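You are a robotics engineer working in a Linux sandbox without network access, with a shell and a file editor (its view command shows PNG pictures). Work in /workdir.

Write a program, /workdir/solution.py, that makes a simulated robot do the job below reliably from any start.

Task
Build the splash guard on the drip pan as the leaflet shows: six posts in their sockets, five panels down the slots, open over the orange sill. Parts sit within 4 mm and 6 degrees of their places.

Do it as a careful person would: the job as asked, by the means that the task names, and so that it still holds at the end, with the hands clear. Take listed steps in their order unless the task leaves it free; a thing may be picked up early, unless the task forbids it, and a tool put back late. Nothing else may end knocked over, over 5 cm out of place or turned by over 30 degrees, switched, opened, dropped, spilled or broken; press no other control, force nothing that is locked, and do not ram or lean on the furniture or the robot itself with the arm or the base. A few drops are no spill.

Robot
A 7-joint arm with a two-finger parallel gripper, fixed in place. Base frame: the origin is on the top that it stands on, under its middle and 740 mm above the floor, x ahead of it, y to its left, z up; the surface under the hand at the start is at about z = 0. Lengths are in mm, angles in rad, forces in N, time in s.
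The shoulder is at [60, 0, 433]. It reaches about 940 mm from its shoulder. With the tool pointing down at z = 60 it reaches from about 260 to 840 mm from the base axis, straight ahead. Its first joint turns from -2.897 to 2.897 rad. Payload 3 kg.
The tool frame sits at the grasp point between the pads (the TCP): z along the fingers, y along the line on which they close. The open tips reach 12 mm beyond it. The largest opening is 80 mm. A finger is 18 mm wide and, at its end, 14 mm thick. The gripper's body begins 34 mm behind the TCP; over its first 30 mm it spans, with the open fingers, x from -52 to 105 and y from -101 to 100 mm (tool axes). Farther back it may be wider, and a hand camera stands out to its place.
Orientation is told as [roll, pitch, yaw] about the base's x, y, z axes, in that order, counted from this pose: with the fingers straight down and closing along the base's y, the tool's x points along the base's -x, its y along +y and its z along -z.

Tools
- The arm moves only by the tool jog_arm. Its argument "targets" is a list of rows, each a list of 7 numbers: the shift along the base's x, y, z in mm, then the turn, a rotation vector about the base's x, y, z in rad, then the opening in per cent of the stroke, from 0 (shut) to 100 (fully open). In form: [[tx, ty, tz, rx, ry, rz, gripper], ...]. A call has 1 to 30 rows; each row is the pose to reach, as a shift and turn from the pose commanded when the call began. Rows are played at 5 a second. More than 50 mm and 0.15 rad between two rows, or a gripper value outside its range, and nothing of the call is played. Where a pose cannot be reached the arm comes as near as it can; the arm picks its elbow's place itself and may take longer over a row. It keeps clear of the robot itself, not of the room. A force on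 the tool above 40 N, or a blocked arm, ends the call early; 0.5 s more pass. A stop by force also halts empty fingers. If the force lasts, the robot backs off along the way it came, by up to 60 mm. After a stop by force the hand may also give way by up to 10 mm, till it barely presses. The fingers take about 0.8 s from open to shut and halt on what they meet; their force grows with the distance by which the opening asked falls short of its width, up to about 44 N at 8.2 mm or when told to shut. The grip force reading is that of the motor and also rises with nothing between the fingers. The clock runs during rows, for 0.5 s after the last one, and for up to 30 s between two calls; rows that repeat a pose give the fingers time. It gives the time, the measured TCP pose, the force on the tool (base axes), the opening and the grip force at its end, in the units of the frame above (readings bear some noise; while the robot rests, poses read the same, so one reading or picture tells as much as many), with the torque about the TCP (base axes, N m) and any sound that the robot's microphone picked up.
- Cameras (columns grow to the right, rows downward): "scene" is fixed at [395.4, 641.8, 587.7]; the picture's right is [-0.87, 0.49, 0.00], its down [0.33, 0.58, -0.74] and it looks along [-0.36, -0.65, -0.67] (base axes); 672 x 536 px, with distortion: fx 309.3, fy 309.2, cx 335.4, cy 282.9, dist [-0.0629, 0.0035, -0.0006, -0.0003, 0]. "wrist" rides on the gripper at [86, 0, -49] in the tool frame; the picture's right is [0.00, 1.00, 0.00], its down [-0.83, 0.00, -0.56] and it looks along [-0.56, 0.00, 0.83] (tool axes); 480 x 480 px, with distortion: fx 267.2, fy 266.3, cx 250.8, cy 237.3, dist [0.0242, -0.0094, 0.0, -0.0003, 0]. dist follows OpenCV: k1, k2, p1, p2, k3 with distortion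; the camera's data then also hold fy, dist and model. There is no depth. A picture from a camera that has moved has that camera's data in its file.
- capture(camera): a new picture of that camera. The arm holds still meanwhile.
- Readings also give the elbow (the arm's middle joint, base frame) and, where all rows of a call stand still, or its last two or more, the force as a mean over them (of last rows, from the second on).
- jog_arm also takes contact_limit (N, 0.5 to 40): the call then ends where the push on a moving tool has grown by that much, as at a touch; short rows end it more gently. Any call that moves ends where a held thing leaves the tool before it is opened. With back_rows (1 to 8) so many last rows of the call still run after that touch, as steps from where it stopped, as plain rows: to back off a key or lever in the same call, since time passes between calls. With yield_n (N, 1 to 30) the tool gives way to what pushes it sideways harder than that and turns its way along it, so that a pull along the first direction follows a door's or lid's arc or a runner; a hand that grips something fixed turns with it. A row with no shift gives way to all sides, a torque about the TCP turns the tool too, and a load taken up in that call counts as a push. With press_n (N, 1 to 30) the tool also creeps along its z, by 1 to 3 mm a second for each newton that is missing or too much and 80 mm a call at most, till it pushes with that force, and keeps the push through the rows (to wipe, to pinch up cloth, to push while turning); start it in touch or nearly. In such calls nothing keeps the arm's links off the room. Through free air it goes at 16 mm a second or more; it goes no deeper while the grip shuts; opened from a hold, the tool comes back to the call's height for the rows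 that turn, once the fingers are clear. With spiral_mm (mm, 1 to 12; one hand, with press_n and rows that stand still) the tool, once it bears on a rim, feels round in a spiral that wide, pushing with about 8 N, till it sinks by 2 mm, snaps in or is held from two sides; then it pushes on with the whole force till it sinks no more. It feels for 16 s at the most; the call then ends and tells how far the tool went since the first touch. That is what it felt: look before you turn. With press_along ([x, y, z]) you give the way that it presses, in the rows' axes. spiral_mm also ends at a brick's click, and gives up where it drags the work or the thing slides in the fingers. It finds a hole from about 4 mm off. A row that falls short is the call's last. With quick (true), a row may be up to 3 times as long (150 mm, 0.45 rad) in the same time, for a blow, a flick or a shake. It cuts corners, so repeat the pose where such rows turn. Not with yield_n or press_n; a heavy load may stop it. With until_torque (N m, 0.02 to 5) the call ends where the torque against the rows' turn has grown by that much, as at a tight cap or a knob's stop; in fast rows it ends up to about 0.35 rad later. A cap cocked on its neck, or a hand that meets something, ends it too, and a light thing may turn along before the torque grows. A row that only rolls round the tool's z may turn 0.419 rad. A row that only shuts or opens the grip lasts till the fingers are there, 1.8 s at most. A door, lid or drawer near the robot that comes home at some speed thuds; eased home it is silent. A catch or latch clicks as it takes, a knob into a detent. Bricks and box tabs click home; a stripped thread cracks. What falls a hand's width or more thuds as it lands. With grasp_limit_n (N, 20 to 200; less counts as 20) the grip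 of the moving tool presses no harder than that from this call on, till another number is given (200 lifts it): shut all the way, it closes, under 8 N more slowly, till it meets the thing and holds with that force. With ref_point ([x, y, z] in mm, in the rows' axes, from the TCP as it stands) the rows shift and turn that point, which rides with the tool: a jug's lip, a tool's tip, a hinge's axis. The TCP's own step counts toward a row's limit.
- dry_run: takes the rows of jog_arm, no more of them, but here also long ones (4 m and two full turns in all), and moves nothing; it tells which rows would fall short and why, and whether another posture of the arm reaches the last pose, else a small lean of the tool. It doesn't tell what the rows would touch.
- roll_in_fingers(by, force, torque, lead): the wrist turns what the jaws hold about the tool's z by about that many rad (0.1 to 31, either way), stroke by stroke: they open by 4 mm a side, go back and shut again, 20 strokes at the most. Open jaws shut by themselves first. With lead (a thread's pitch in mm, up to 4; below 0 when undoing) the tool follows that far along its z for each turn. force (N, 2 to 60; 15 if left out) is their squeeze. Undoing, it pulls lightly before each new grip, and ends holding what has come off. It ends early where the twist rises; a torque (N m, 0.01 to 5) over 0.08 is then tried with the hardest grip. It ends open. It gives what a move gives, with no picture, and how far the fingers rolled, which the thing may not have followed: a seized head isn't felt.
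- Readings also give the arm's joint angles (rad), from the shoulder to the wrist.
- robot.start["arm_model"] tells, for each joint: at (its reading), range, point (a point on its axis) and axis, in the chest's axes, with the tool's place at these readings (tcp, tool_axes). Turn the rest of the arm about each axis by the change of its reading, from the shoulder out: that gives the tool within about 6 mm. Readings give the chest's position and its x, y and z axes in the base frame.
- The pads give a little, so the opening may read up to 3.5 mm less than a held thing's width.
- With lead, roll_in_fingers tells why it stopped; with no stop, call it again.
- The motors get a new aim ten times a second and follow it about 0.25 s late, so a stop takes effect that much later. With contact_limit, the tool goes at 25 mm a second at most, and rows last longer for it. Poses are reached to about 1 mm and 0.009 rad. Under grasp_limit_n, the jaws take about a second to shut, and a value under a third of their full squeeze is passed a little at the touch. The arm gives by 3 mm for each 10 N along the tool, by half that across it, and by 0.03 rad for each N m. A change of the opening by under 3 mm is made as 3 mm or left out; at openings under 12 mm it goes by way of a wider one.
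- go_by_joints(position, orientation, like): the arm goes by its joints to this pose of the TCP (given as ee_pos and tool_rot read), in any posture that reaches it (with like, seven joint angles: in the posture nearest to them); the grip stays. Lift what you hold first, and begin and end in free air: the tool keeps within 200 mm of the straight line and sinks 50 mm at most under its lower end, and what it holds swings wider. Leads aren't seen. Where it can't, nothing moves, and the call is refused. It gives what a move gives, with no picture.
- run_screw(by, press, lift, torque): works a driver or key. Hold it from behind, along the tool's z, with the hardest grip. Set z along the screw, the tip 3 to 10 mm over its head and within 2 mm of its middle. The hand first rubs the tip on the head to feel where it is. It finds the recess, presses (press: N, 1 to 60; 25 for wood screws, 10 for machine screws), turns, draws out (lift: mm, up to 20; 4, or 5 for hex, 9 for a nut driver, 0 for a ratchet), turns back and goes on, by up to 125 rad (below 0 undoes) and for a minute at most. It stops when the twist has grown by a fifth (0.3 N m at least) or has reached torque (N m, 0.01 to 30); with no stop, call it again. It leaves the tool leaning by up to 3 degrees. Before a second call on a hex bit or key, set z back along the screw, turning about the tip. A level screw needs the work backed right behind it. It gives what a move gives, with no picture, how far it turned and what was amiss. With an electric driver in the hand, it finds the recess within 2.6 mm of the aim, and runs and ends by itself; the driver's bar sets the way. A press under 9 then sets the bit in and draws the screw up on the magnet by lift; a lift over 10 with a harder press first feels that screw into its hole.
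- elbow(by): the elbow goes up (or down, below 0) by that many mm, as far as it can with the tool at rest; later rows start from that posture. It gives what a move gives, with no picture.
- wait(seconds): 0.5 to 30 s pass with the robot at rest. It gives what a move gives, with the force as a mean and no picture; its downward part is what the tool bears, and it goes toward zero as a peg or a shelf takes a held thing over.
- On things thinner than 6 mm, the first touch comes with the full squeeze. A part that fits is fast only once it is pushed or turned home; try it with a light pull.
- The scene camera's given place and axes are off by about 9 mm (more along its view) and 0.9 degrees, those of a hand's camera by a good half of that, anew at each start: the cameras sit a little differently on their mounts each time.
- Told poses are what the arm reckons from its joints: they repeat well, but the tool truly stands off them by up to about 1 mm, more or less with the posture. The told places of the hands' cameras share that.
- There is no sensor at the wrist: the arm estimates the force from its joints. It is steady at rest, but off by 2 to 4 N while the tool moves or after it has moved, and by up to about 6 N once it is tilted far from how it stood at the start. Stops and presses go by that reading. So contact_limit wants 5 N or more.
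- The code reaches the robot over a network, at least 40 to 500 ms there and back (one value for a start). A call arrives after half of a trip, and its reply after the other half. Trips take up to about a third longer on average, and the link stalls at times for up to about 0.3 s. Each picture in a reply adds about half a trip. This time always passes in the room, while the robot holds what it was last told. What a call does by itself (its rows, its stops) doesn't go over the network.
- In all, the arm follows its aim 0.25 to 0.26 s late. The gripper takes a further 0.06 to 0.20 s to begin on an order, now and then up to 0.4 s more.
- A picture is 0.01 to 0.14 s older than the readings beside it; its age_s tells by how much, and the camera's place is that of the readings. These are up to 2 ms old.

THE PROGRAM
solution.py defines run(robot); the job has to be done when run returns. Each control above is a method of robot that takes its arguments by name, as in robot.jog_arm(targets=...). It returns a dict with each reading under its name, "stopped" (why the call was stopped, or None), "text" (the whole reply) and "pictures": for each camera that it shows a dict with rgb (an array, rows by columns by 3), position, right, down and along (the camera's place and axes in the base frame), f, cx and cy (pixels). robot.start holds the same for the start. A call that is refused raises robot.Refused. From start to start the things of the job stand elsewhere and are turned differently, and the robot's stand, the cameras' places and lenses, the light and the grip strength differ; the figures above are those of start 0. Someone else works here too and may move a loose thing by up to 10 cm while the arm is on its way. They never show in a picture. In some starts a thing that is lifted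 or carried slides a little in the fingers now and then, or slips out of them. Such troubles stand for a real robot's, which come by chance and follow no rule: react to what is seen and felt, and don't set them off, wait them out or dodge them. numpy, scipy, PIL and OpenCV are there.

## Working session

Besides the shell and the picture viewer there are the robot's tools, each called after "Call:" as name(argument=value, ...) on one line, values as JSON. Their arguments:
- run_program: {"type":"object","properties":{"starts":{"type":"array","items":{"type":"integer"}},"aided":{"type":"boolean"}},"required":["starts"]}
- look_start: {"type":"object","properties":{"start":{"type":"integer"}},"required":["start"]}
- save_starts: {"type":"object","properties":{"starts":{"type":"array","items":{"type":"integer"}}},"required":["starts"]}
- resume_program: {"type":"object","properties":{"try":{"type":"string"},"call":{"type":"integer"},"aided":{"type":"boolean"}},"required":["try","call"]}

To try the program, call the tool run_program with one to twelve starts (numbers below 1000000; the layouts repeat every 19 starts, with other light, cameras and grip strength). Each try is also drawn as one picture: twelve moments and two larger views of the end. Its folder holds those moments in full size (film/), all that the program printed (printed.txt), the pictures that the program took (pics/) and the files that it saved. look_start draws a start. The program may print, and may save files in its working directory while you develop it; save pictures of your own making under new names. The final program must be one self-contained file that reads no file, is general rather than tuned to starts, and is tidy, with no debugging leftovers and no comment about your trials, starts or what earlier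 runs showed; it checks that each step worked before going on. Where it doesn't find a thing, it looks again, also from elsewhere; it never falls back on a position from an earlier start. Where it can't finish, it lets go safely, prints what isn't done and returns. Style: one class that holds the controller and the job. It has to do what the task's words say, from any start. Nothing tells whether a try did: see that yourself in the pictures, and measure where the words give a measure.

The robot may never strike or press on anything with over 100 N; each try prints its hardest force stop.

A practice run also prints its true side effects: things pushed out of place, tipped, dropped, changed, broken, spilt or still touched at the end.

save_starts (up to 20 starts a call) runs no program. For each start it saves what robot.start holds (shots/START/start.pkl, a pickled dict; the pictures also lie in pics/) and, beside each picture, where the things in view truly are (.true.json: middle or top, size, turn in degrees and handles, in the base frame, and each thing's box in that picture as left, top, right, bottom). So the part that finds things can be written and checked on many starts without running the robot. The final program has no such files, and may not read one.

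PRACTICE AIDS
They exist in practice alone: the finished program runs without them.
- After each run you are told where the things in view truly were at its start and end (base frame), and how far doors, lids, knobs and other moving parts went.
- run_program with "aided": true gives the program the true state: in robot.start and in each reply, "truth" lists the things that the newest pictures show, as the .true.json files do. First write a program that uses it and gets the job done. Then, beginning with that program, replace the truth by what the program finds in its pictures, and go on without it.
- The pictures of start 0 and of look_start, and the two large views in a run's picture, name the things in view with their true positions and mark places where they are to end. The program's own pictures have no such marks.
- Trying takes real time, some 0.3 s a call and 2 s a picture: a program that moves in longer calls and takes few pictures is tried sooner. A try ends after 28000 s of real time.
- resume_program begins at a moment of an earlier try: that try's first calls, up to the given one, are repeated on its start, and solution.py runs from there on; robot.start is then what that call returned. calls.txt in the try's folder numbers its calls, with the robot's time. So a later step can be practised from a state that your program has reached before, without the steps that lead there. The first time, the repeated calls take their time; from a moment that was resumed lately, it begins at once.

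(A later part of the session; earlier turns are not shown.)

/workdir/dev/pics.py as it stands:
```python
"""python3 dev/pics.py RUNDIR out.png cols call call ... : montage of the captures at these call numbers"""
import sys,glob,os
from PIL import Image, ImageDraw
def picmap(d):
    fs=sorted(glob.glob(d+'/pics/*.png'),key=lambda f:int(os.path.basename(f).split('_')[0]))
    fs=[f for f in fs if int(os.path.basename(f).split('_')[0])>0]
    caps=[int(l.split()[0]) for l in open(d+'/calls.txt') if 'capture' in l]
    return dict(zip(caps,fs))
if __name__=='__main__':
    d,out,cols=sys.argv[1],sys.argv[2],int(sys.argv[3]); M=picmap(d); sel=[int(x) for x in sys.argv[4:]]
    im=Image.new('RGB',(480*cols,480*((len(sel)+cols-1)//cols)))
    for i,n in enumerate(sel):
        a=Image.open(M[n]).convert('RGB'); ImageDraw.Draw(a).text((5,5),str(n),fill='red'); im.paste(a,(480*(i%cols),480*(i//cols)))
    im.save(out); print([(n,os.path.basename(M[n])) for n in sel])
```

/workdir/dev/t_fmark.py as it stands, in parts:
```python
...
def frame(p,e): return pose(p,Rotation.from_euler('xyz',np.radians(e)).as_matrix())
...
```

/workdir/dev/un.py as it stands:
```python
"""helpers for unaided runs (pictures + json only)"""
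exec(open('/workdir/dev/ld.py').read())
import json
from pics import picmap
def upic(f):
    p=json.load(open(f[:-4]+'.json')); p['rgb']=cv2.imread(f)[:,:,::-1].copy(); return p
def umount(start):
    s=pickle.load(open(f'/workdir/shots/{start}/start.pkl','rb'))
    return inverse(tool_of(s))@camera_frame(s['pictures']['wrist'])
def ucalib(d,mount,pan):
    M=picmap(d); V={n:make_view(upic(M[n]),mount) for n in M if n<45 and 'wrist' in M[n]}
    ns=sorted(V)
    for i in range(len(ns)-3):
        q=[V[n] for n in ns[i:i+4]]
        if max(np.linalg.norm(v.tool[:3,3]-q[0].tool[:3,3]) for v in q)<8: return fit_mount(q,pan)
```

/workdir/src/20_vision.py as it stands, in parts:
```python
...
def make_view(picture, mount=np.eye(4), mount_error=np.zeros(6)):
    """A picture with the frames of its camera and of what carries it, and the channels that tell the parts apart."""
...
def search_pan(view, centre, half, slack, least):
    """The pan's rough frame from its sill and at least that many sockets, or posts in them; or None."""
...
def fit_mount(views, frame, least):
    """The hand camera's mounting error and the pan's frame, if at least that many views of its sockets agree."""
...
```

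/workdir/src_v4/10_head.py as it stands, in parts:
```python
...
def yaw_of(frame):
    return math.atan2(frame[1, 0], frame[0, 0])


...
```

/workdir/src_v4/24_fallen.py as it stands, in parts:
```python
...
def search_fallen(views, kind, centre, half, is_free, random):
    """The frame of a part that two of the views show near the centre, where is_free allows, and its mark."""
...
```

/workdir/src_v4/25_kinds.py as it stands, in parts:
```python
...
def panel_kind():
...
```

```bash
cd /workdir && cat src/44_recovery.py; cat runs/082_start1043/printed.txt runs/082_start1047/printed.txt; wc -l runs/082_start*/calls.txt
```

```text
    # ------------------------------------------------------------ recovering a part that has fallen

    def find_fallen(self, kind):
        """The lying frame of a part that is neither in the stock nor in a seat."""
        taken = np.array([(frame @ kind.lying)[:3, 3] for frame in self.standing_parts(kind)] + [-1000 * UP])

        def is_free(frames):
            places = frames[:, :3, 3]
            local = apply(inverse(self.board), places)
            lowest = places[:, 2] - np.abs(frames[:, 2, :3]) @ kind.extent - kind.thickness / 2
            return ((np.linalg.norm((places[:, None] - taken) * (1, 1, 0.4), axis=2).min(1) > 26) & (lowest > -6)
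                    & (box_distance(local, LEAFLET_STEPS[:1] + [(0, 20, 0), (0, 0, 200)]) > 0)
                    & (np.linalg.norm((places - self.chain.points[0])[:, :2], axis=1) > 150))

        best, best_mark, store = None, 0.6, apply(self.board, np.mean(kind.store, 0))
        around = [apply(self.board, (x, y, 0)) for y in (-150, 120) for x in (-480, -180, 180, 480)]
        for place in [store if self.lost_at is None else self.lost_at, store, self.pan[:3, 3]] + around:
            yaws = ALL_ROUND + self.random.random() * ALL_ROUND[1]
            views = list(self.views_of(np.r_[place[:2], 20], 300, 130, yaws))
            if len(views) < 2:
                continue
            lying, mark = search_fallen(views, kind, place, 220, is_free, self.random)
            for turned in (0.0, np.pi / 12):
                if mark > 0.4:
                    close = [*self.views_of(lying[:3, 3], 210, 110, yaws + turned), *views][:3]
                    lying, mark = search_fallen(close, kind, lying[:3, 3], 70, is_free, self.random)
                    if mark > best_mark:
                        best, best_mark = lying, mark
                    if best_mark > 0.7:
                        return best
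        if best is None:
            raise Setback(f"a {kind.name} is not to be found")
        return best

    def room_round(self, points):
        """How far the points keep from everything tall, as seen from above."""
        return np.linalg.norm((points[:, None] - self.obstacles())[..., :2], axis=2).min()

    def spare_spots(self):
        """Ways to lay a post on the board beside the holder, with level and free ground round it."""
        spots = [self.board @ upright((x, y, BOARD_Z), yaw) for x, y in SPARE_SPOTS for yaw in ALL_ROUND]
        areas = [plan_grid(spot, 60, 25, 10).reshape(-1, 3) for spot in spots]
        return [spot @ pose(POST_RADIUS * UP) @ inverse(POST_LYING) for spot, area in zip(spots, areas)
                if (self.ground_under(area) == BOARD_Z).all() and self.room_round(area) > 25]

    def stand_up(self, lying):
        """Returns a lying post to the holder. If it lies aslant or ill for that, it is first laid beside the holder."""
        kind, opening = self.posts, 36.0
        ground = self.ground_under(apply(lying, [(-30, 0, 0), (45, 0, 0)]))
        is_flat = ground[0] == ground[1] and -9 < lying[2, 3] - POST_RADIUS - ground[0] < 5
        if is_flat:
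            lying = upright(np.r_[lying[:2, 3], ground[0] + POST_RADIUS], yaw_of(lying))
        part = lying @ inverse(POST_LYING)
        leans = [*product([0], (-0.31, 0, 0.35, 0.66)), *product([np.pi], (-0.31, -0.14, 0, 0.35, 0.55))]
        styles = list(product((37, 20, 0, -20), leans))
        grasps = [POST_LYING @ hand_pose((offset, 0, 3 + 5 * abs(tilt)), yaw, tilt) for offset, (yaw, tilt) in styles]
        paths = [self.lift_path(kind, part, grasp) for grasp in grasps]
        costs = self.crowding([path[0] for path in paths], opening=opening)
        costs += [abs(offset - 20) / 40 for offset, _ in styles]
        costs[[self.ground_room(path[0], finger_ends(opening)) < 0 for path in paths]] = np.inf
        standing = [self.board @ upright(HOLDER_AT + (*hole, HOLDER_TOP_Z), yaw)
                    for hole in HOLDER_GRID for yaw in ALL_ROUND]
        onward = np.full(len(grasps), np.inf)
        for k in np.flatnonzero(np.isfinite(self.path_costs(paths, costs))):
            if is_flat and grasps[k][2, 2] < 0.01 and np.isfinite(onward).sum() < 3:
                ends = [self.lift_path(kind, frame, grasps[k]) for frame in standing]
                onward[k] = self.path_costs(ends, self.crowding([end[0] for end in ends])).min()
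        self.misses.append(lying[:3, 3])
        choice = self.travel_to_best(paths, costs + np.minimum(onward, 100))
        self.opening = opening
        self.glide(paths[choice][1])
        self.lower(paths[choice][0][2, 3])
        self.grip(kind, part)
        self.glide(paths[choice][1], paths[choice][-1])
        self.set_down(standing if np.isfinite(onward[choice]) else self.spare_spots())
        kind.stock = None

    def resting(self, lying, load=(0, 0, 0)):
        """The frame in which the ground bears a panel that lies at this place and is pressed down at that point."""
        heights = self.ground_under(apply(lying, PANEL_FACE)) + PANEL_THICK / 2
        slope_x, slope_y, height = linprog(load + UP, -PANEL_FACE - UP, -heights, bounds=(None, None)).x
        slant = turn(np.arctan([slope_y, -slope_x, 0]))
        return upright(np.r_[lying[:2, 3], height], yaw_of(lying)) @ pose(rotation=slant)

    def settled(self, lying):
        """The frame in which a panel was seen, corrected by how the ground there can bear it."""
        rests = [self.resting(shifted(lying, shift)) for shift in [0 * UP, *5 * heading(np.arange(8) * np.pi / 4)]]
        best = min(rests, key=lambda rest: np.dot(gap(rest, lying), (1, 80)))
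        return shifted(best, (lying - best)[:3, 3] * (1, 1, 0)) if np.dot(gap(best, lying), (1, 80)) < 14 else lying

    def pinch_plans(self, lying):
        """Ways to pinch a lying panel: for each its poses, as a function of roll, push and depth, a path and a cost.

        It costs more if the panel lies aslant, and more again if it may rock or tip as it is pushed.
        """
        def tipping(frame, load):
            return np.linalg.norm(self.resting(frame, load)[:3, 2] - lying[:3, 2])

        part, plans = lying @ inverse(PANEL_LYING), []
        rocking = max(tipping(lying, 0.45 * load) for load in PRESS_POINTS[1:])
        for half in HALVES:
            edge = lying @ half @ pose((0, -PANEL_HEIGHT / 2, PANEL_THICK / 2))
            unrest = 60 * np.linalg.norm(lying[:2, 2]) + 40 * rocking + 15 * self.misses_at(lying)
            unrest += 100 * max(tipping(shifted(lying, push * edge[:3, 1]), half[:3, 1] * reach)
                                for push, reach in ((8, 38), (22, 0)))
            for yaw, tilt in product((0, np.pi), (0, 0.2, -0.2)):
                hand = hand_pose((0, STROKE / 2, FINGER_END * math.cos(tilt) - 9 * abs(tilt)), yaw, tilt)

                def poses(roll, push, depth, edge=edge, hand=hand):
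                    return shifted(edge @ pose(-depth * UP, turn([roll, 0, 0])) @ hand, push * edge[:3, 1] * (1, 1, 0))

                start, end = poses(PINCH_ROLL, -6, 1), poses(0, 16, 3)
                room, spare = (min(self.ground_room(tool, finger_ends(STROKE, margin)) for tool in (start, end))
                               for margin in (0, 5))
                cost = self.crowding([start, end], opening=STROKE).max()
                cost += 10 * abs(tilt) + 1.5 * np.clip(7 - spare, 0, 10)
                path = self.lift_path(self.panels, part, inverse(part) @ start)
                plans.append((poses, [end] + path, cost + unrest if room > -2 else np.inf))
        ways, paths, costs = zip(*plans)
        return ways, paths, np.array(costs)

    def slides_freely(self, lying, load, end):
        """Whether a lying panel, pressed down at that point, gets to the end without running into anything."""
        distance, angle = gap(*(upright(frame[:3, 3], yaw_of(frame)) for frame in (lying, end)))
        room = min(self.room_round(apply(lying, PANEL_FACE)) - 2, 6)
        frames = [between(lying, end, share) for share in np.linspace(0, 1, 2 + int((distance + 70 * angle) / 8))]
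        for here, there in zip(frames, frames[1:]):
            resting = self.resting(here, load)
            before = apply(resting, 1.06 * PANEL_FACE)
            after = apply(there @ inverse(here), before)
            is_blocked = (self.ground_under(after) > np.maximum(before[:, 2] + 4, self.ground_under(before))).any()
            turns_aslant = angle > 0.1 and resting[2, 2] < 0.999
            if is_blocked or turns_aslant or self.room_round(apply(there, PANEL_FACE)) < room:
                return False
        return True

    def drag_plans(self, lying, load, end):
        """Paths on which the fingertips slide a lying panel, their costs, and the opening: wide if it is to turn."""
        spin = np.angle(np.exp(1j * (yaw_of(end) - yaw_of(lying))))
        opening, yaws = (60.0, (3, 9)) if abs(spin) > 0.1 else (0.0, range(12))
        first, last = (apply(self.resting(frame, load), load) + UP * (FINGER_END + 2) for frame in (lying, end))
        part, paths, costs = lying @ inverse(PANEL_LYING), [], []
        for tilt, yaw in product((0.0, 0.35, 0.7), yaw_of(lying) + np.array(yaws) * np.pi / 6):
            start, stop = hand_pose(first, yaw, tilt), hand_pose(last, yaw + spin, tilt)
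            trail = [between(stop, start, share) for share in (0.0, 0.33, 0.67)]
            paths.append(trail + self.lift_path(self.panels, part, inverse(part) @ start))
            costs.append(self.crowding(trail + [start], opening=opening).max() + 6 * tilt)
        return paths, costs, opening

    def rack_rests(self):
        """Frames in which a panel lies squarely across both rails, with room for the fingers between them."""
        return [self.board @ pose(RACK_AT + (0, y, GROUND[-1, 1, 2] + PANEL_THICK / 2)) @ half @ inverse(PANEL_LYING)
                for y in (-40, -10, 20, 50) for half in HALVES]

    def slide_ends(self, lying):
        """Where a lying panel might be slid: a spread of places round it, the rack, and the roomiest in the pan."""
        shifts = (10 + 190 * self.random.random((400, 1)) ** 2) * heading(self.random.uniform(0, 2 * np.pi, 400))
        spins = self.random.uniform(-1.6, 1.6, 400) * (self.random.random(400) < 0.6) * (lying[2, 2] > 0.999)
        ends = [upright(lying[:3, 3] + shift, yaw_of(lying) + spin) for shift, spin in zip(shifts, spins)]
        ends += [rest @ PANEL_LYING for rest in self.rack_rests()]
        ends += [self.pan @ upright(13 * way * heading(yaw + np.pi / 2), yaw)
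                 for yaw in ALL_ROUND[::2] for way in (-1, 1)]
        return [self.resting(end) for end in ends if end[:3, 0] @ lying[:3, 0] > -0.03]

    def drag_point(self, lying, loads, end):
        """The first of these points of a lying panel by which it can be slid to the end, or None."""
        return next((load for load in loads if self.slides_freely(lying, load, end)
                     and self.path_costs(*self.drag_plans(lying, load, end)[:2]).min() < 60), None)

    def better_place(self, lying):
        """Where to press on a lying panel and where to slide it for an easier pinch; None if it lies best as it is.

        If no single slide allows a pinch, the panel goes to the middle of the pan, where there is room to turn it.
        """
        best, least = None, self.path_costs(*self.pinch_plans(lying)[1:]).min()
        if least < 10:
            return None
        loads = [load for load in PRESS_POINTS if self.path_costs(*self.drag_plans(lying, load, lying)[:2]).min() < 60]
        ends = self.slide_ends(lying)
        plans = [self.pinch_plans(end)[1:] for end in ends]
        efforts = [5 + np.dot(gap(lying, end), (1 / 30, 1)) for end in ends]
        guesses = [effort + 3 + costs.min() + max(340 - self.reach_to(end), 0) / 5
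                   for effort, (_, costs), end in zip(efforts, plans, ends)]
        for k in np.argsort(guesses):
            load = self.drag_point(lying, loads, ends[k]) if guesses[k] < least else None
            cost = np.inf if load is None else efforts[k] + self.path_costs(*plans[k]).min()
            if cost < least:
                best, least = (load, ends[k]), cost
        if np.isfinite(least):
            return best
        middle = self.resting(upright(self.pan[:3, 3], yaw_of(lying)))
        load = self.drag_point(lying, loads, middle)
        return None if load is None else (load, middle)

    def drag(self, lying, load, end):
        """Slides a lying panel along under the fingertips."""
        paths, costs, opening = self.drag_plans(lying, load, end)
        stop, _, _, start, above, *_, top = paths[self.travel_to_best(paths, costs)]
        self.opening = opening
        self.glide(above)
        self.lower(start[2, 3] - 12, 6)
        self.bear_down(shifted(stop, UP * (self.aim - stop)[2, 3]), contact_limit=22)
        self.lost_at = end[:3, 3]
        self.glide(shifted(self.aim, 30 * UP), shifted(self.aim, (top - start)[:3, 3]))

    def pinch(self, lying):
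        """Takes a lying panel by its long edges: one finger pushes it on till the other drops past its far edge."""
        ways, paths, costs = self.pinch_plans(lying)
        choice = self.travel_to_best(paths, costs)
        poses = ways[choice]
        self.misses.append(lying[:3, 3])
        self.open_wide()
        self.glide(shifted(poses(PINCH_ROLL, -6, 0), 14 * UP))
        self.jog(poses(PINCH_ROLL, -6, 5), step=2, contact_limit=6)
        depth = (poses(PINCH_ROLL, -6, 0) - self.tool)[:3, 3] @ lying[:3, 2]
        if depth < -2:
            raise Setback("the finger does not get beside the panel")
        levelling = [poses(PINCH_ROLL * (1 - share), 10 + 5 * share, depth + 1.7 * share)
                     for share in np.linspace(0, 1, 8)]
        self.jog(poses(PINCH_ROLL, -6, depth), *levelling, step=3)
        self.jog(poses(0, 16, depth + 6), step=1)
        before, depth = depth, (poses(0, 16, 0) - self.tool)[:3, 3] @ lying[:3, 2]
        if depth < before + 0.5:
            raise Setback("the other finger does not get beside the panel")
        self.jog(poses(0, 16, depth + 1))
        self.grip(self.pinched, lying @ inverse(PANEL_LYING), poses(0, 0, max(depth, PANEL_THICK)))
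        self.glide(shifted(self.aim, 30 * UP), paths[choice][-1])
        if depth < 7:
            self.deepen()
        self.sight_held(self.look())

    def deepen(self):
        """Rests a panel that is pinched by the very fingertips on the rails, and slides the fingers farther past it."""
        shifts = self.rest_at(self.rack_rests())
        part = self.tool @ self.held.frame
        self.set_opening(STROKE)
        self.jog(shifted(self.aim, -8 * UP), step=1, contact_limit=25)
        self.grip(self.pinched, part)
        self.glide(*(shifted(self.aim, shift) for shift in shifts))

    def level_cost(self, number):
        """What it costs to bring a pinched panel into that seat, with the hand lying level beside the guard."""
        kind, held = self.pinched, inverse(PANEL_LYING @ hand_pose((0, 0, FINGER_TIP), 0.0))
        plans = [self.seat_path(kind, self.seat(kind, number) @ turned, held) for turned in kind.turns]
        return self.path_costs(*zip(*plans)).min() + max(350 - self.reach_to(self.seat(kind, number)), 0) / 20

    def reseat(self, lying):
        """Brings a lying panel into the empty seat that suits a level hand best, sighted past the panel's end."""
        kind = self.pinched
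        cost, number = min((self.level_cost(number), number) for number in self.empty_seats(kind))
        if not np.isfinite(cost):
            raise OutOfReach("no empty seat leaves room for a level hand")
        self.pinch(lying)
        for view in islice(self.views_of_seat(self.seat(kind, number), 220, 25), 1):
            self.track_pan(view, self.seat(kind, number))
        self.install(number)

    def prop_of(self, part):
        """The frame of the panel in the rack against which this one leans, or None."""
        local = inverse(self.board) @ part
        is_leaning = part[2, 2] < 0.9 and abs(local[0, 0]) > 0.94 and abs(local[0, 3] - RACK_AT[0]) < 45
        is_propped = is_leaning and len(self.empty_seats(self.panels)) > 1
        return self.board @ pose((RACK_AT[0], local[1, 3], RACK_TOP_Z)) if is_propped else None

    def shove(self, part, prop):
        """Pushes a leaning panel along till a corner of its prop stands free, and tells where it is then."""
        offset, side = (inverse(prop) @ part)[0, 3], -np.sign(prop[:3, 1] @ part[:3, 2])
        paths, ends = [], []
        for way, quarter in product((1, -1), range(4)):
            reach, aside = (PANEL_LENGTH / 2 + 14, 22) if quarter % 2 else (PANEL_LENGTH / 2 + 9, 34)
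            first, last = way * offset + 10, min(way * offset, -SHOVE)
            start, stop = (prop @ hand_pose((way * (reach + x), side * aside, -24), quarter * np.pi / 2)
                           for x in (first, last))
            paths.append([stop] + self.lift_path(self.panels, prop, inverse(prop) @ start))
            ends.append(shifted(part, prop[:3, 0] * (way * last - offset)))
        choice = self.travel_to_best(paths, [self.crowding(path[:2], opening=0).max() for path in paths])
        stop, start, above, *_, top = paths[choice]
        self.opening = 0
        self.glide(shifted(above, 15 * UP))
        self.glide(start, stop, step=4, contact_limit=8)
        self.glide(start, above, top)
        return ends[choice]

    def take_leaning(self, lying, seat):
        """Takes a panel that stands on an edge or, if another one props it up, that one."""
        kind = self.panels
        part = max((lying @ half @ inverse(PANEL_LYING) for half in HALVES), key=lambda frame: frame[2, 3])
        prop = self.prop_of(part)
        kind.stock = [part @ pose(-4 * UP)] if prop is None else [prop, self.shove(part, prop)]
        self.fetch(kind, kind.stock[0], seat, look_again=False)
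        kind.stock = None

    def recover(self, kind, seat):
        """Finds a part that has fallen and takes the next step towards a seat."""
        kind.stock = []
        lying = self.find_fallen(kind)
        self.lost_at = lying[:3, 3]
        if kind is self.posts:
            self.stand_up(lying)
        elif lying[2, 2] < 0.8:
            self.take_leaning(lying, seat)
        else:
            lying = self.settled(lying)
            slide = self.better_place(lying)
            self.drag(lying, *slide) if slide else self.reseat(lying)

Setback: stopped in row 4: the held thing left the tool; the commanded pose is now the measured one.
Setback: stopped in row 4: the held thing left the tool; the commanded pose is now the measured one.
Setback: a panel is not to be found.
Setback: a panel is not to be found.
Setback: a panel is not to be found.
The splash guard is built.
Setback: the elbow would touch the shelf.
The splash guard is built.
   225 runs/082_start1035/calls.txt
   657 runs/082_start1043/calls.txt
   232 runs/082_start1044/calls.txt
  1841 runs/082_start1045/calls.txt
   251 runs/082_start1046/calls.txt
   259 runs/082_start1047/calls.txt
   232 runs/082_start1048/calls.txt
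   240 runs/082_start1049/calls.txt
   265 runs/082_start1050/calls.txt
   245 runs/082_start1051/calls.txt
   263 runs/082_start1052/calls.txt
   228 runs/082_start1053/calls.txt
  4938 total
```

```bash
cd /workdir && awk '{printf "%s:%s ", $1, substr($4,1,1)}' runs/082_start1043/calls.txt | fold -w 220 | sed -n '4,8p;17,20p'
```

```text
129:c 130:j 131:j 132:j 133:j 134:c 135:g 136:d 137:j 138:c 139:j 140:j 141:j 142:j 143:c 144:g 145:g 146:c 147:g 148:g 149:d 150:j 151:c 152:j 153:j 154:j 155:j 156:c 157:g 158:d 159:j 160:c 161:j 162:j 163:j 164:j 165:
c 166:g 167:d 168:j 169:c 170:j 171:j 172:j 173:j 174:c 175:g 176:g 177:d 178:j 179:c 180:j 181:j 182:j 183:j 184:c 185:g 186:g 187:d 188:j 189:c 190:j 191:j 192:j 193:j 194:c 195:g 196:d 197:j 198:c 199:j 200:j 201:j 20
2:j 203:c 204:g 205:d 206:j 207:c 208:j 209:j 210:j 211:j 212:c 213:g 214:g 215:d 216:j 217:c 218:j 219:j 220:j 221:j 222:c 223:g 224:d 225:j 226:c 227:j 228:j 229:j 230:j 231:j 232:g 233:c 234:g 235:c 236:g 237:c 238:g 
239:c 240:g 241:g 242:g 243:c 244:g 245:c 246:g 247:c 248:g 249:g 250:g 251:c 252:g 253:c 254:g 255:c 256:g 257:c 258:g 259:c 260:g 261:c 262:g 263:c 264:g 265:c 266:g 267:c 268:g 269:c 270:g 271:c 272:g 273:c 274:g 275:
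c 276:g 277:c 278:g 279:c 280:g 281:c 282:g 283:c 284:g 285:g 286:c 287:g 288:c 289:g 290:c 291:g 292:c 293:g 294:c 295:g 296:c 297:g 298:c 299:g 300:c 301:g 302:c 303:g 304:c 305:g 306:c 307:g 308:c 309:g 310:c 311:g 31
c 606:g 607:c 608:g 609:c 610:g 611:g 612:c 613:g 614:c 615:g 616:c 617:g 618:g 619:c 620:g 621:c 622:g 623:c 624:g 625:g 626:g 627:c 628:g 629:c 630:g 631:c 632:g 633:d 634:j 635:j 636:j 637:j 638:j 639:c 640:g 641:d 64
2:j 643:c 644:j 645:j 646:j 647:j 648:j 649:g 650:g 651:d 652:j 653:j 654:j 655:c 656:g 657:c 
```

View /workdir/runs/082_start1043/film.png

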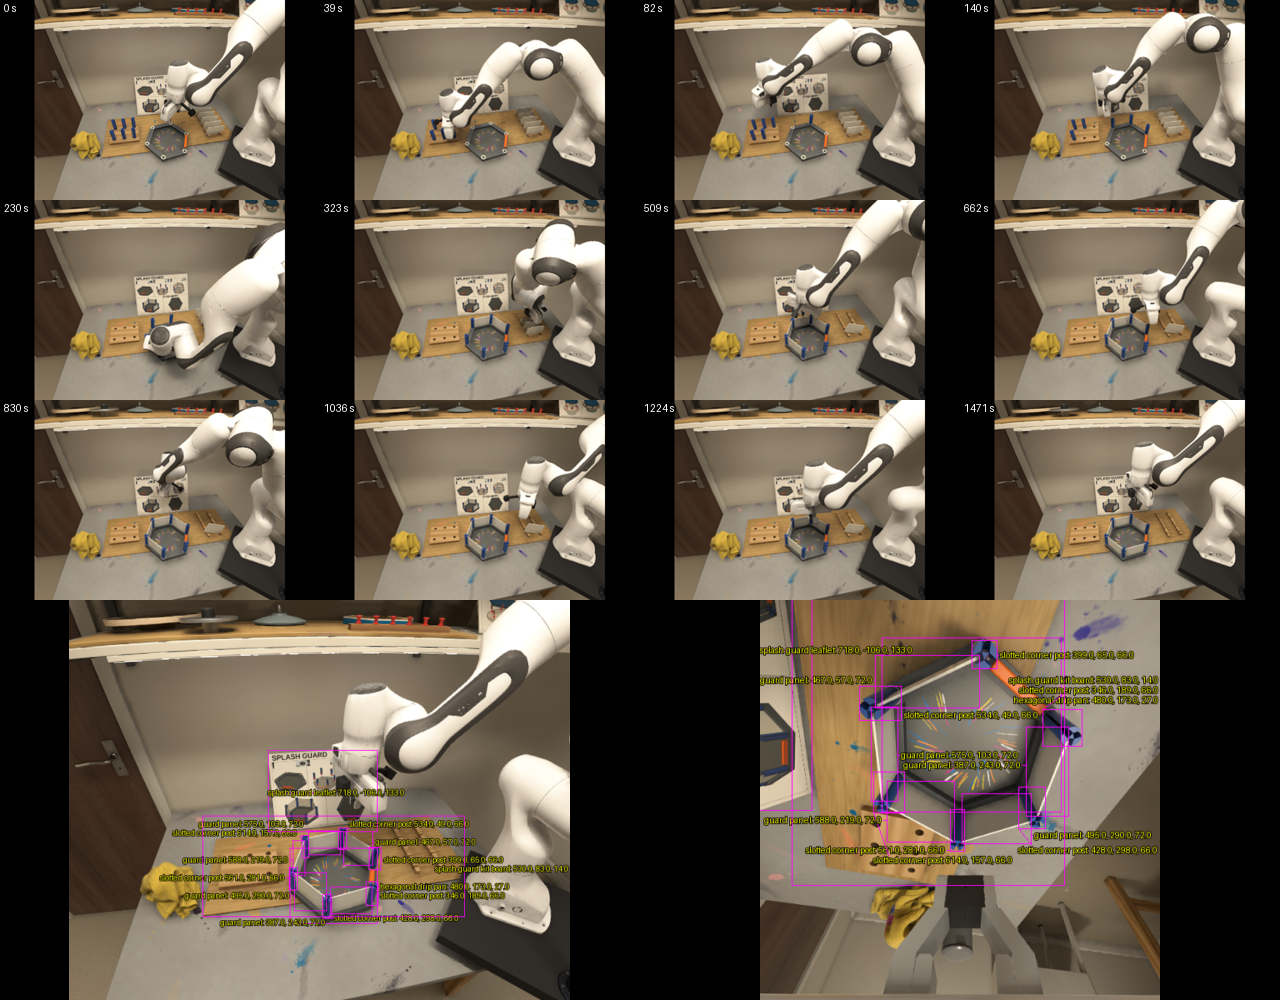

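```bash
cd /workdir && python3 dev/pics.py runs/082_start1043 /tmp/a.png 4 226 235 237 239 243 245 247 251 253 255 629 631; cat src/24_fallen.py src/22_panel.py
```

```text
[(226, '264_wrist.png'), (235, '274_wrist.png'), (237, '276_wrist.png'), (239, '278_wrist.png'), (243, '282_wrist.png'), (245, '285_wrist.png'), (247, '287_wrist.png'), (251, '291_wrist.png'), (253, '293_wrist.png'), (255, '296_wrist.png'), (629, '690_wrist.png'), (631, '692_wrist.png')]
# ---------------------------------------------------------------- a part that has fallen
# Its lying frame is in its middle: x along it (a post's from foot to top), y across it, z up.
# POST_LYING and PANEL_LYING place that frame in the part's own.
# Its rim is a list of sides; on a round part, a sample's z tells how far a slanting view moves it along x.

POST_HALF = (POST_BODY + POST_FOOT) / 2
POST_LYING = pose(-POST_HALF * UP, turn([0, -np.pi / 2, 0]))
PANEL_LYING = pose(-PANEL_HEIGHT / 2 * UP, turn([np.pi / 2, 0, 0]))
PANEL_FACE = plan_grid(pose(), 60, 40, 10).reshape(-1, 3)
PRESS_POINTS = np.array([(0, 0, 0), (44, 0, 0), (-44, 0, 0), (0, 26, 0), (0, -26, 0)], float)
POST_RIM = [segment((-30, POST_RADIUS, 0), (48, POST_RADIUS, 0), (0, 1, 0), 18),
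            segment((-30, -POST_RADIUS, 0), (48, -POST_RADIUS, 0), (0, -1, 0), 18),
            segment((POST_HALF, -5, 11), (POST_HALF, 5, 11), (1, 0, 0), 6),
            np.concatenate([segment((-50, 7, -4), (-41, 7, -8), (0, 1, 0), 6),
                            segment((-50, -7, -4), (-41, -7, -8), (0, -1, 0), 6),
                            segment((-POST_HALF, -2, -4), (-POST_HALF, 2, -4), (-1, 0, 0), 3)])]
PANEL_RIM = [moved(half, side) for half in HALVES for side in (
    segment((-EDGE_HALF, PANEL_HEIGHT / 2, 0), (EDGE_HALF, PANEL_HEIGHT / 2, 0), (0, 1, 0), 18),
    segment((PANEL_LENGTH / 2, -36, 0), (PANEL_LENGTH / 2, 36, 0), (1, 0, 0), 12))]


def rim_pixels(view, kind, trials, points):
    """For each trial frame: where the view shows these points of a part that lies there."""
    along, across, slant = trials[:, :3, 0], trials[:, :3, 1], 0.0
    if kind.is_round:
        sight = trials[:, :3, 3] - view.frame[:3, 3]
        across = np.cross(along, sight)
        length = np.linalg.norm(across, axis=1, keepdims=True) + 1e-9
        across, slant = across / length, np.abs((along * sight).sum(1, keepdims=True)) / length
    return project(view, trials[:, None, :3, 3] + points @ np.stack([along, across, slant * along], 1))


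def rim_colour(view, kind, image, trials, reach):
    """For each trial frame and each side of the rim: how much, up to 1, the part's colour stands out there."""
    sides = [side[1::3] for side in kind.rim]
    rim = np.concatenate(sides)
    inner, outer = (rim_pixels(view, kind, trials, rim[:, 0] + way * reach * rim[:, 2]) for way in (-1, 1))
    steps = np.tanh((sample(image, inner) - sample(image, outer)) / kind.rim_contrast)
    return edge_means(steps * in_picture(view, outer), sides)


def rim_sharpness(view, kind, image, trials, reach):
    """For each trial frame and each side of the rim: how clearly, up to 1, an edge of any colour runs there."""
    rim = np.concatenate(kind.rim)
    on = rim_pixels(view, kind, trials, rim[:, 0])
    along = rim_pixels(view, kind, trials, rim[:, 0] + rim[:, 1]) - on
    along *= reach / (np.linalg.norm(along, axis=2, keepdims=True) + 1e-9)
    over, beside = (np.linalg.norm(sample(image, on + way) - sample(image, on - way), axis=2)
                    for way in (along[..., ::-1] * (1, -1), along))
    return edge_means(np.tanh(np.maximum(over - beside, 0) / 0.12) * in_picture(view, on), kind.rim)


def resting_frames(kind, centre, half, count, random):
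    """A spread of the ways in which a part may have come to rest: flat, aslant, leaning or on edge."""
    roll, pitch = np.where(random.random((2, count)) < [[0.6], [0.15]], random.uniform(-1.75, 1.75, (2, count)),
                           0.3 * random.normal(size=(2, count)) * random.random((2, count)))
    frames = np.tile(np.eye(4), (count, 1, 1))
    frames[:, :3, :3] = Rotation.from_euler("xyz", np.c_[roll, pitch, random.uniform(-np.pi, np.pi, count)]).as_matrix()
    frames[:, :2, 3] = centre[:2] + random.uniform(-half, half, (count, 2))
    frames[:, 2, 3] = np.abs(frames[:, 2, :3]) @ kind.extent + kind.thickness / 2 + random.triangular(0, 8, 36, count)
    return frames


def search_fallen(views, kind, centre, half, is_free, random):
    """The frame of a part that two of the views show near the centre, where is_free allows, and its mark."""
    images = {rim_colour: [cv2.GaussianBlur(getattr(view, kind.channel), (0, 0), 1.0) for view in views],
              rim_sharpness: [np.log(cv2.GaussianBlur(view.rgb, (0, 0), 0.9) + 15) for view in views]}
    count = 20000

    def outcome(test, trials, reach, strictness=0.25):
        """How the test turns out in the best views; the stricter, the more the worst side counts."""
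        batches = [trials[k:k + count] for k in range(0, len(trials), count)]
        sides = np.array([np.vstack([test(view, kind, image, batch, reach) for batch in batches])
                          for view, image in zip(views, images[test])])
        each = np.sort((1 - strictness) * sides.mean(2) + strictness * sides.min(2), 0)
        return 0.5 * each[-2] + 0.5 * np.maximum(each[-3:], 0).mean(0)

    def marks(trials, reach, strictness=0.25):
        colour = outcome(rim_colour, trials, max(reach, 3.0))
        return colour if reach > 5 else 0.4 * colour + 0.6 * outcome(rim_sharpness, trials, max(reach, 1.5), strictness)

    trials = resting_frames(kind, centre, half, 60000 + int(6 * half ** 2), random)
    for reach, keep in ((11.0, 2000), (9.0, 1000), (7.0, 500), (5.0, 200), (3.5, 80), (2.5, 30), (1.5, 15), (1.0, 8)):
        trials = trials[is_free(trials)]
        if not len(trials):
            return None, 0.0
        trials = trials[np.argsort(-marks(trials, reach))[:100 * keep]]
        cells = np.c_[trials[:, :3, 3] / 50, np.abs(trials[:, :3, 0]), np.abs(trials[:, :3, 2]) * (not kind.is_round)]
        kept = trials[np.sort(np.unique(np.round(1.25 * cells), axis=0, return_index=True)[1])[:keep]]
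        kept = np.concatenate([kept, kept @ HALVES[1]])
        scatter = reach * random.normal(size=(count, 6)) * random.uniform(0.05, 1, (count, 1))
        trials = kept[random.integers(len(kept), size=count)]
        trials[:, :3, :3] = trials[:, :3, :3] @ turn(scatter[:, 3:] * (0.025, 0.018, 0.015))
        trials[:, :3, 3] += 0.8 * scatter[:, :3]
        trials = np.concatenate([kept, trials])
    final = marks(kept, 2.5, 1.0)
    best = kept[final.argmax()]
    along, normal = best[:3, 0], UP if kind.is_round else best[:3, 2] * np.sign(best[2, 2])
    across = np.cross(normal, along) / np.linalg.norm(np.cross(normal, along))
    return pose(best[:3, 3], np.c_[along, across, np.cross(along, across)]), final.max()


# ---------------------------------------------------------------- panels
# A panel's frame lies in the middle of its top edge, x along it, z up.

HALVES = [upright((0, 0, 0), k * np.pi) for k in range(2)]
EDGE_HALF = PANEL_LENGTH / 2 - PANEL_CHAMFER
PANEL_TOP = np.concatenate([segment((-EDGE_HALF + 2, side * PANEL_THICK / 2, 0),
                                    (EDGE_HALF - 2, side * PANEL_THICK / 2, 0), (0, side, 0), 24) for side in (-1, 1)])


def spot_panel_tops(view, frame, half_x, half_y, most):
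    """Frames and marks of the bright top edges that lie about along the frame's x, best first."""
    step = 0.75
    offsets = plan_grid(pose(), PANEL_LENGTH / 2 + 6, 6, step)
    template = (np.clip((PANEL_THICK / 2 - np.abs(offsets[..., 1])) / step + 0.5, 0, 1)
                * np.clip((PANEL_LENGTH / 2 - 1 - np.abs(offsets[..., 0])) / step + 0.5, 0, 1))
    rows, columns = np.array(template.shape) // 2
    found = []
    for yaw in np.radians(np.arange(-4.5, 4.6, 1.5)):
        turned = frame @ upright((0, 0, 0), yaw)
        grid = plan_grid(turned, half_x + columns * step, half_y + rows * step, step)
        flat, covered = rectify(view, view.white, grid)
        ridge = cv2.morphologyEx(flat, cv2.MORPH_TOPHAT, np.ones((11, 1)))
        score = (match(np.minimum(ridge, 0.2), template, 0.015) * covered)[rows:-rows, columns:-columns]
        grid, best = grid[rows:-rows, columns:-columns], score.argmax(1)
        for row, _ in peaks(score.max(1, keepdims=True), 15 / step, 0.35, most + 2):
            found.append((pose(grid[row, best[row]], turned[:3, :3]), score[row, best[row]]))
    tops = []
    for top, mark in sorted(found, key=lambda item: -item[1]):
        if all(abs((top[:3, 3] - other[:3, 3]) @ frame[:3, 1]) > 15 for other, _ in tops):
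            tops.append((top, mark))
    return tops[:most]


def fit_panel_top(view, frame):
    """The top edge's exact line at the given height, and the share of its outline that shows."""
    frame, borne = fit_edges(view, view.white, PANEL_TOP, frame, (0.01, 2, 0.01, 1e-4, 1e-4, 0.03), (2.5, 1.5), 0.02)
    return frame, borne.mean()
```

View /tmp/a.png

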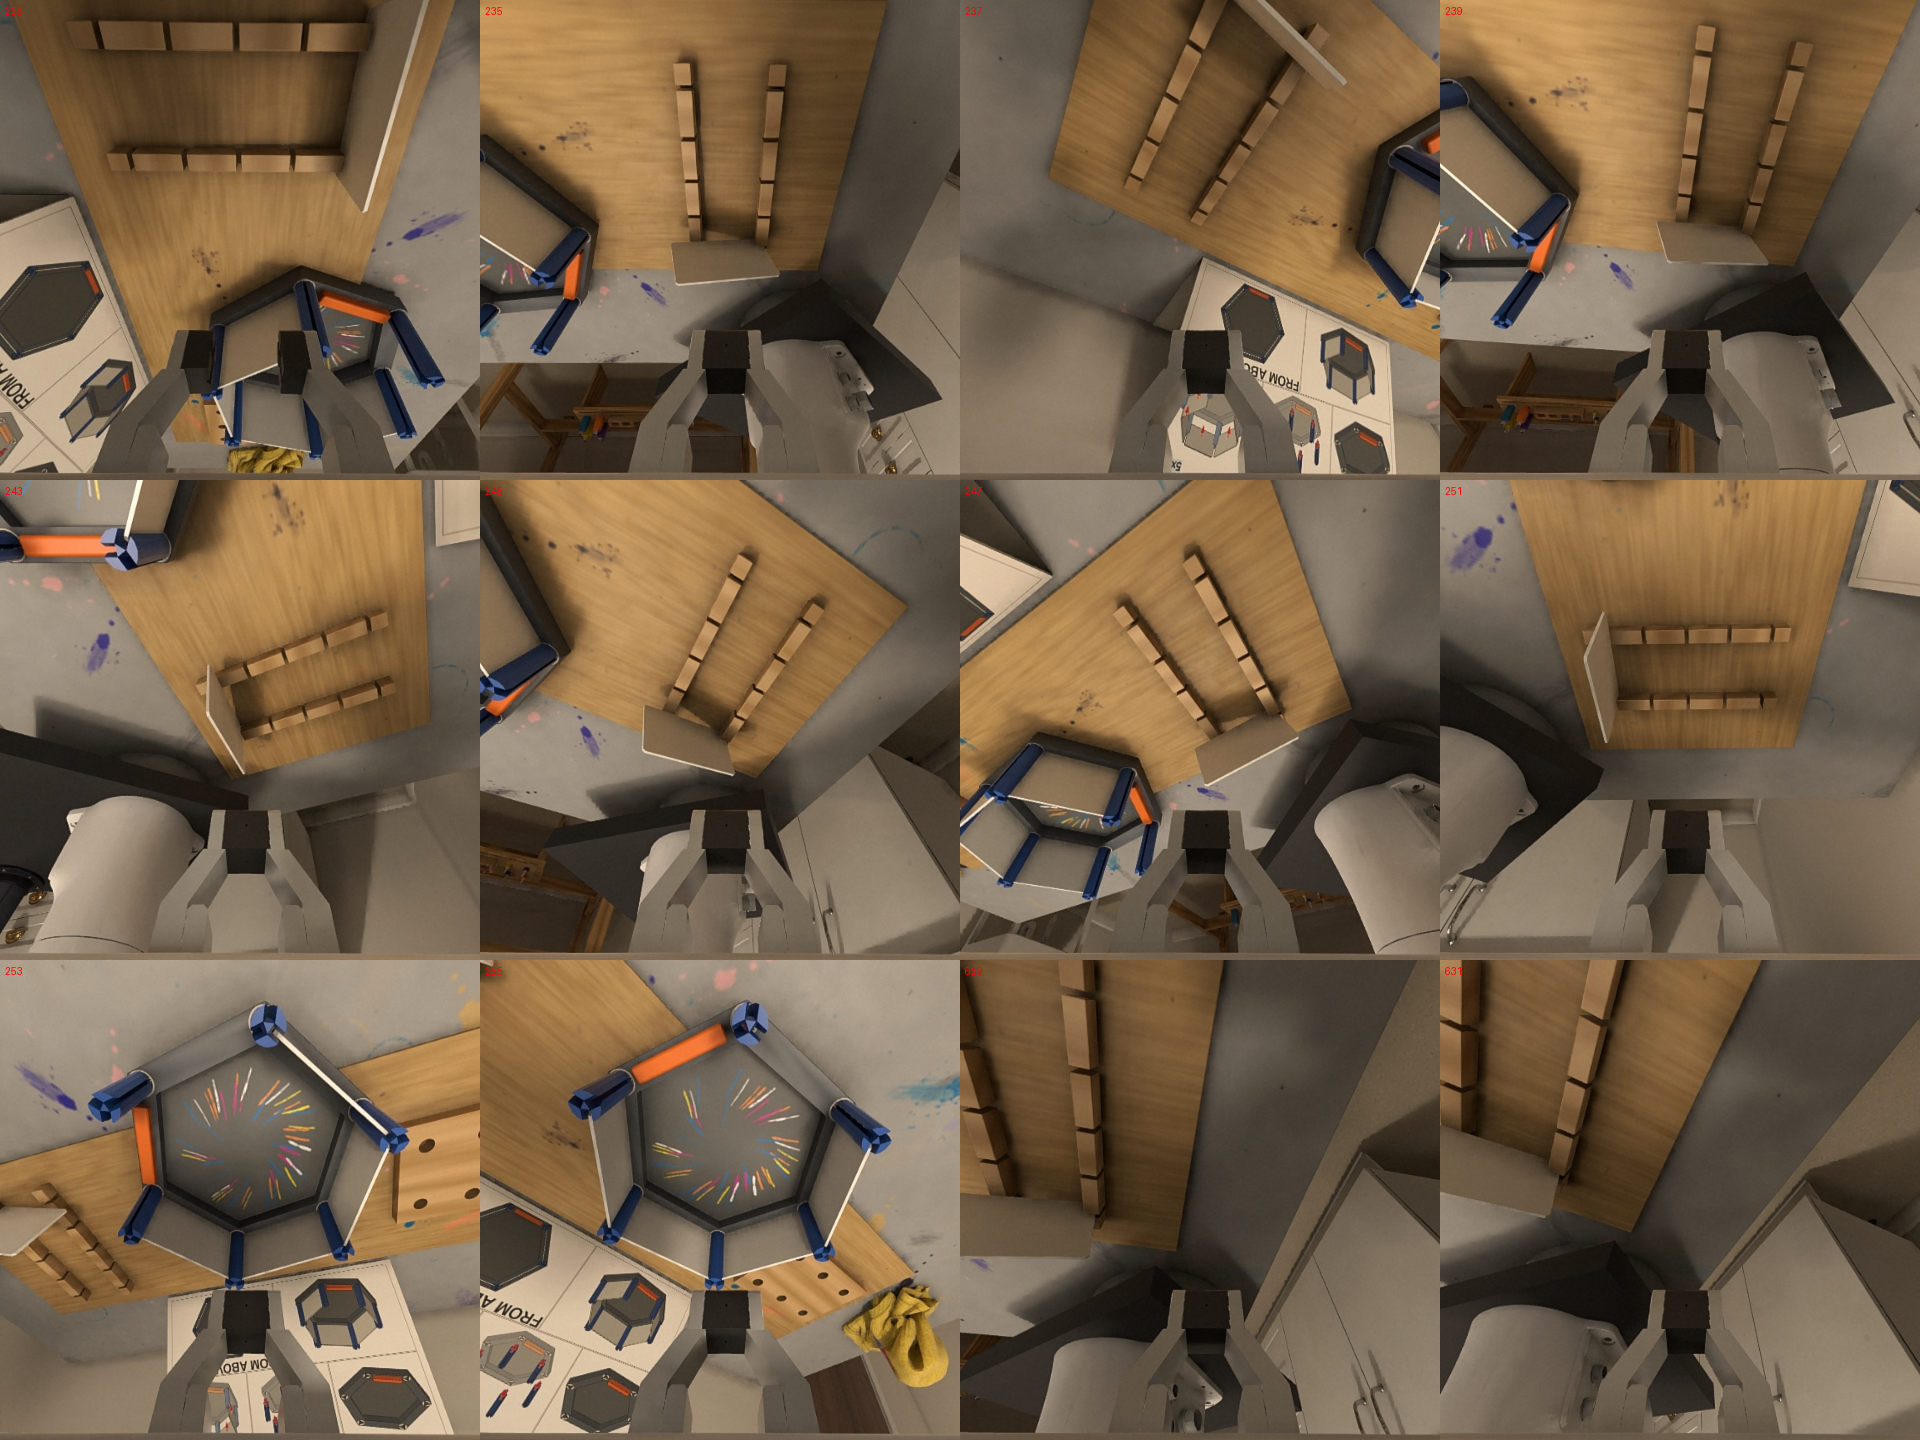

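```bash
cd /workdir && ls dev | tr '\n' ' '; cat > dev/t_1043.py <<'EOF'
exec(open('/workdir/dev/un.py').read())
import time
d='/workdir/runs/082_start1043'; mount=umount(1043); M=picmap(d)
V={n:make_view(upic(M[n]),mount) for n in M if n<45 and 'wrist' in M[n]}; ns=sorted(V)
i=[i for i in range(len(ns)-3) if max(np.linalg.norm(V[n].tool[:3,3]-V[ns[i]].tool[:3,3]) for n in ns[i:i+4])<8][0]
pan0=search_pan(V[ns[i]],np.array([480,173,32.]),300,8,4)
hv=[n for n in ns[i+4:] if np.linalg.norm(V[n].tool[:2,3]-pan0[:2,3])<170][:1]
err,pan=fit_mount([V[n] for n in ns[i:i+4]+hv],pan0,4); print(err,pan[:3,3],np.degrees(yaw_of(pan)))
kind=panel_kind()
taken=np.array([(pan@s@kind.lying)[:3,3] for s in kind.seats])
def is_free(frames):
    places=frames[:,:3,3]; lowest = places[:, 2] - np.abs(frames[:, 2, :3]) @ kind.extent - kind.thickness / 2
    return (np.linalg.norm((places[:, None] - taken) * (1, 1, 0.4), axis=2).min(1) > 26) & (lowest > -6)& (np.linalg.norm(places[:,:2]-(60,0),axis=1)>150)
mk=lambda q:[make_view(upic(M[n]),mount,err) for n in q]
if __name__=='__main__':
    c=mk([243])[0]; c=c.frame[:3,3]-130*c.tool[:3,0]; print(c)
    for q in ([239,243,245],[247,251,253],[235,239,251],[245,247,251]):
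        for seed in range(2):
            t=time.time(); f,m=search_fallen(mk(q),kind,c,220,is_free,np.random.default_rng(seed)); print(q,f[:3,3],f[:3,0],f[:3,2],round(m,2),round(time.time()-t,1))
EOF
python3 dev/t_1043.py
```

```text
ba.py ba0.py base.py both.py br.sh build.sh calls.py cam.py check.py e1.py e2.py e3.py e4.py e5.py e6.py e7.py ed.py footer.py h4.py held_panel.pkl heldpics.py holders.pkl inject.py job1.py kin.py ld.py mk.py mk_fset.py mk_pset.py mont.py off.py old_21_held.py ov.py p1.py p2.py pics.py pset.pkl r1024.sh refs.py replay.py room.py sh.py sim.py slides.py slips.py t1.py t_1035.py t_1035b.py t_1045.py t_aim.py t_base.py t_corner.py t_drag.py t_elbow.py t_entry.py t_face.py t_fallen.py t_first.py t_first2.py t_first3.py t_fmark.py t_fs.py t_held.py t_held2.py t_held3.py t_inpan.py t_off.py t_pan.py t_pinch.py t_plan.py t_post.py t_post2.py t_post3.py t_ref.py t_reseat.py t_sph.py t_tips.py t_views.py tr.py tri.py un.py v_sil.py wrap.py x_moved.py x_noenter.py x_putback.py xbase.py [  0.16  -5.88 -13.29  -0.01   0.01  -0.01] [479.83 173.21  32.  ] -127.0170225679596
[320.54 -60.55 326.82]
[239, 243, 245] [ 219.63 -195.01   44.45] [-0.79  0.57 -0.24] [-0.6  -0.61  0.52] 0.56 7.1
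[239, 243, 245] [ 344.06 -135.45   31.17] [ 0.7  -0.71 -0.03] [-0.03 -0.07  1.  ] 0.37 7.5
[247, 251, 253] [254.76 -56.54  60.89] [0.76 0.61 0.24] [-0.64  0.77  0.04] 0.46 7.8
[247, 251, 253] [386.87  47.38  98.53] [ 0.04  0.79 -0.62] [-0.99  0.13  0.11] 0.34 7.1
[235, 239, 251] [202.5  -57.14  85.6 ] [-0.65 -0.14 -0.74] [-0.75 -0.    0.66] 0.5 6.8
[235, 239, 251] [ 316.85 -142.16   32.21] [ 0.73 -0.67  0.13] [-0.11  0.08  0.99] 0.25 6.8
[245, 247, 251] [ 329.38 -156.97   27.59] [ 0.66 -0.74 -0.15] [ 0.14 -0.08  0.99] 0.36 7.0
[245, 247, 251] [ 329.39 -156.4    27.25] [-0.66  0.74  0.15] [ 0.17 -0.05  0.98] 0.35 7.3
```

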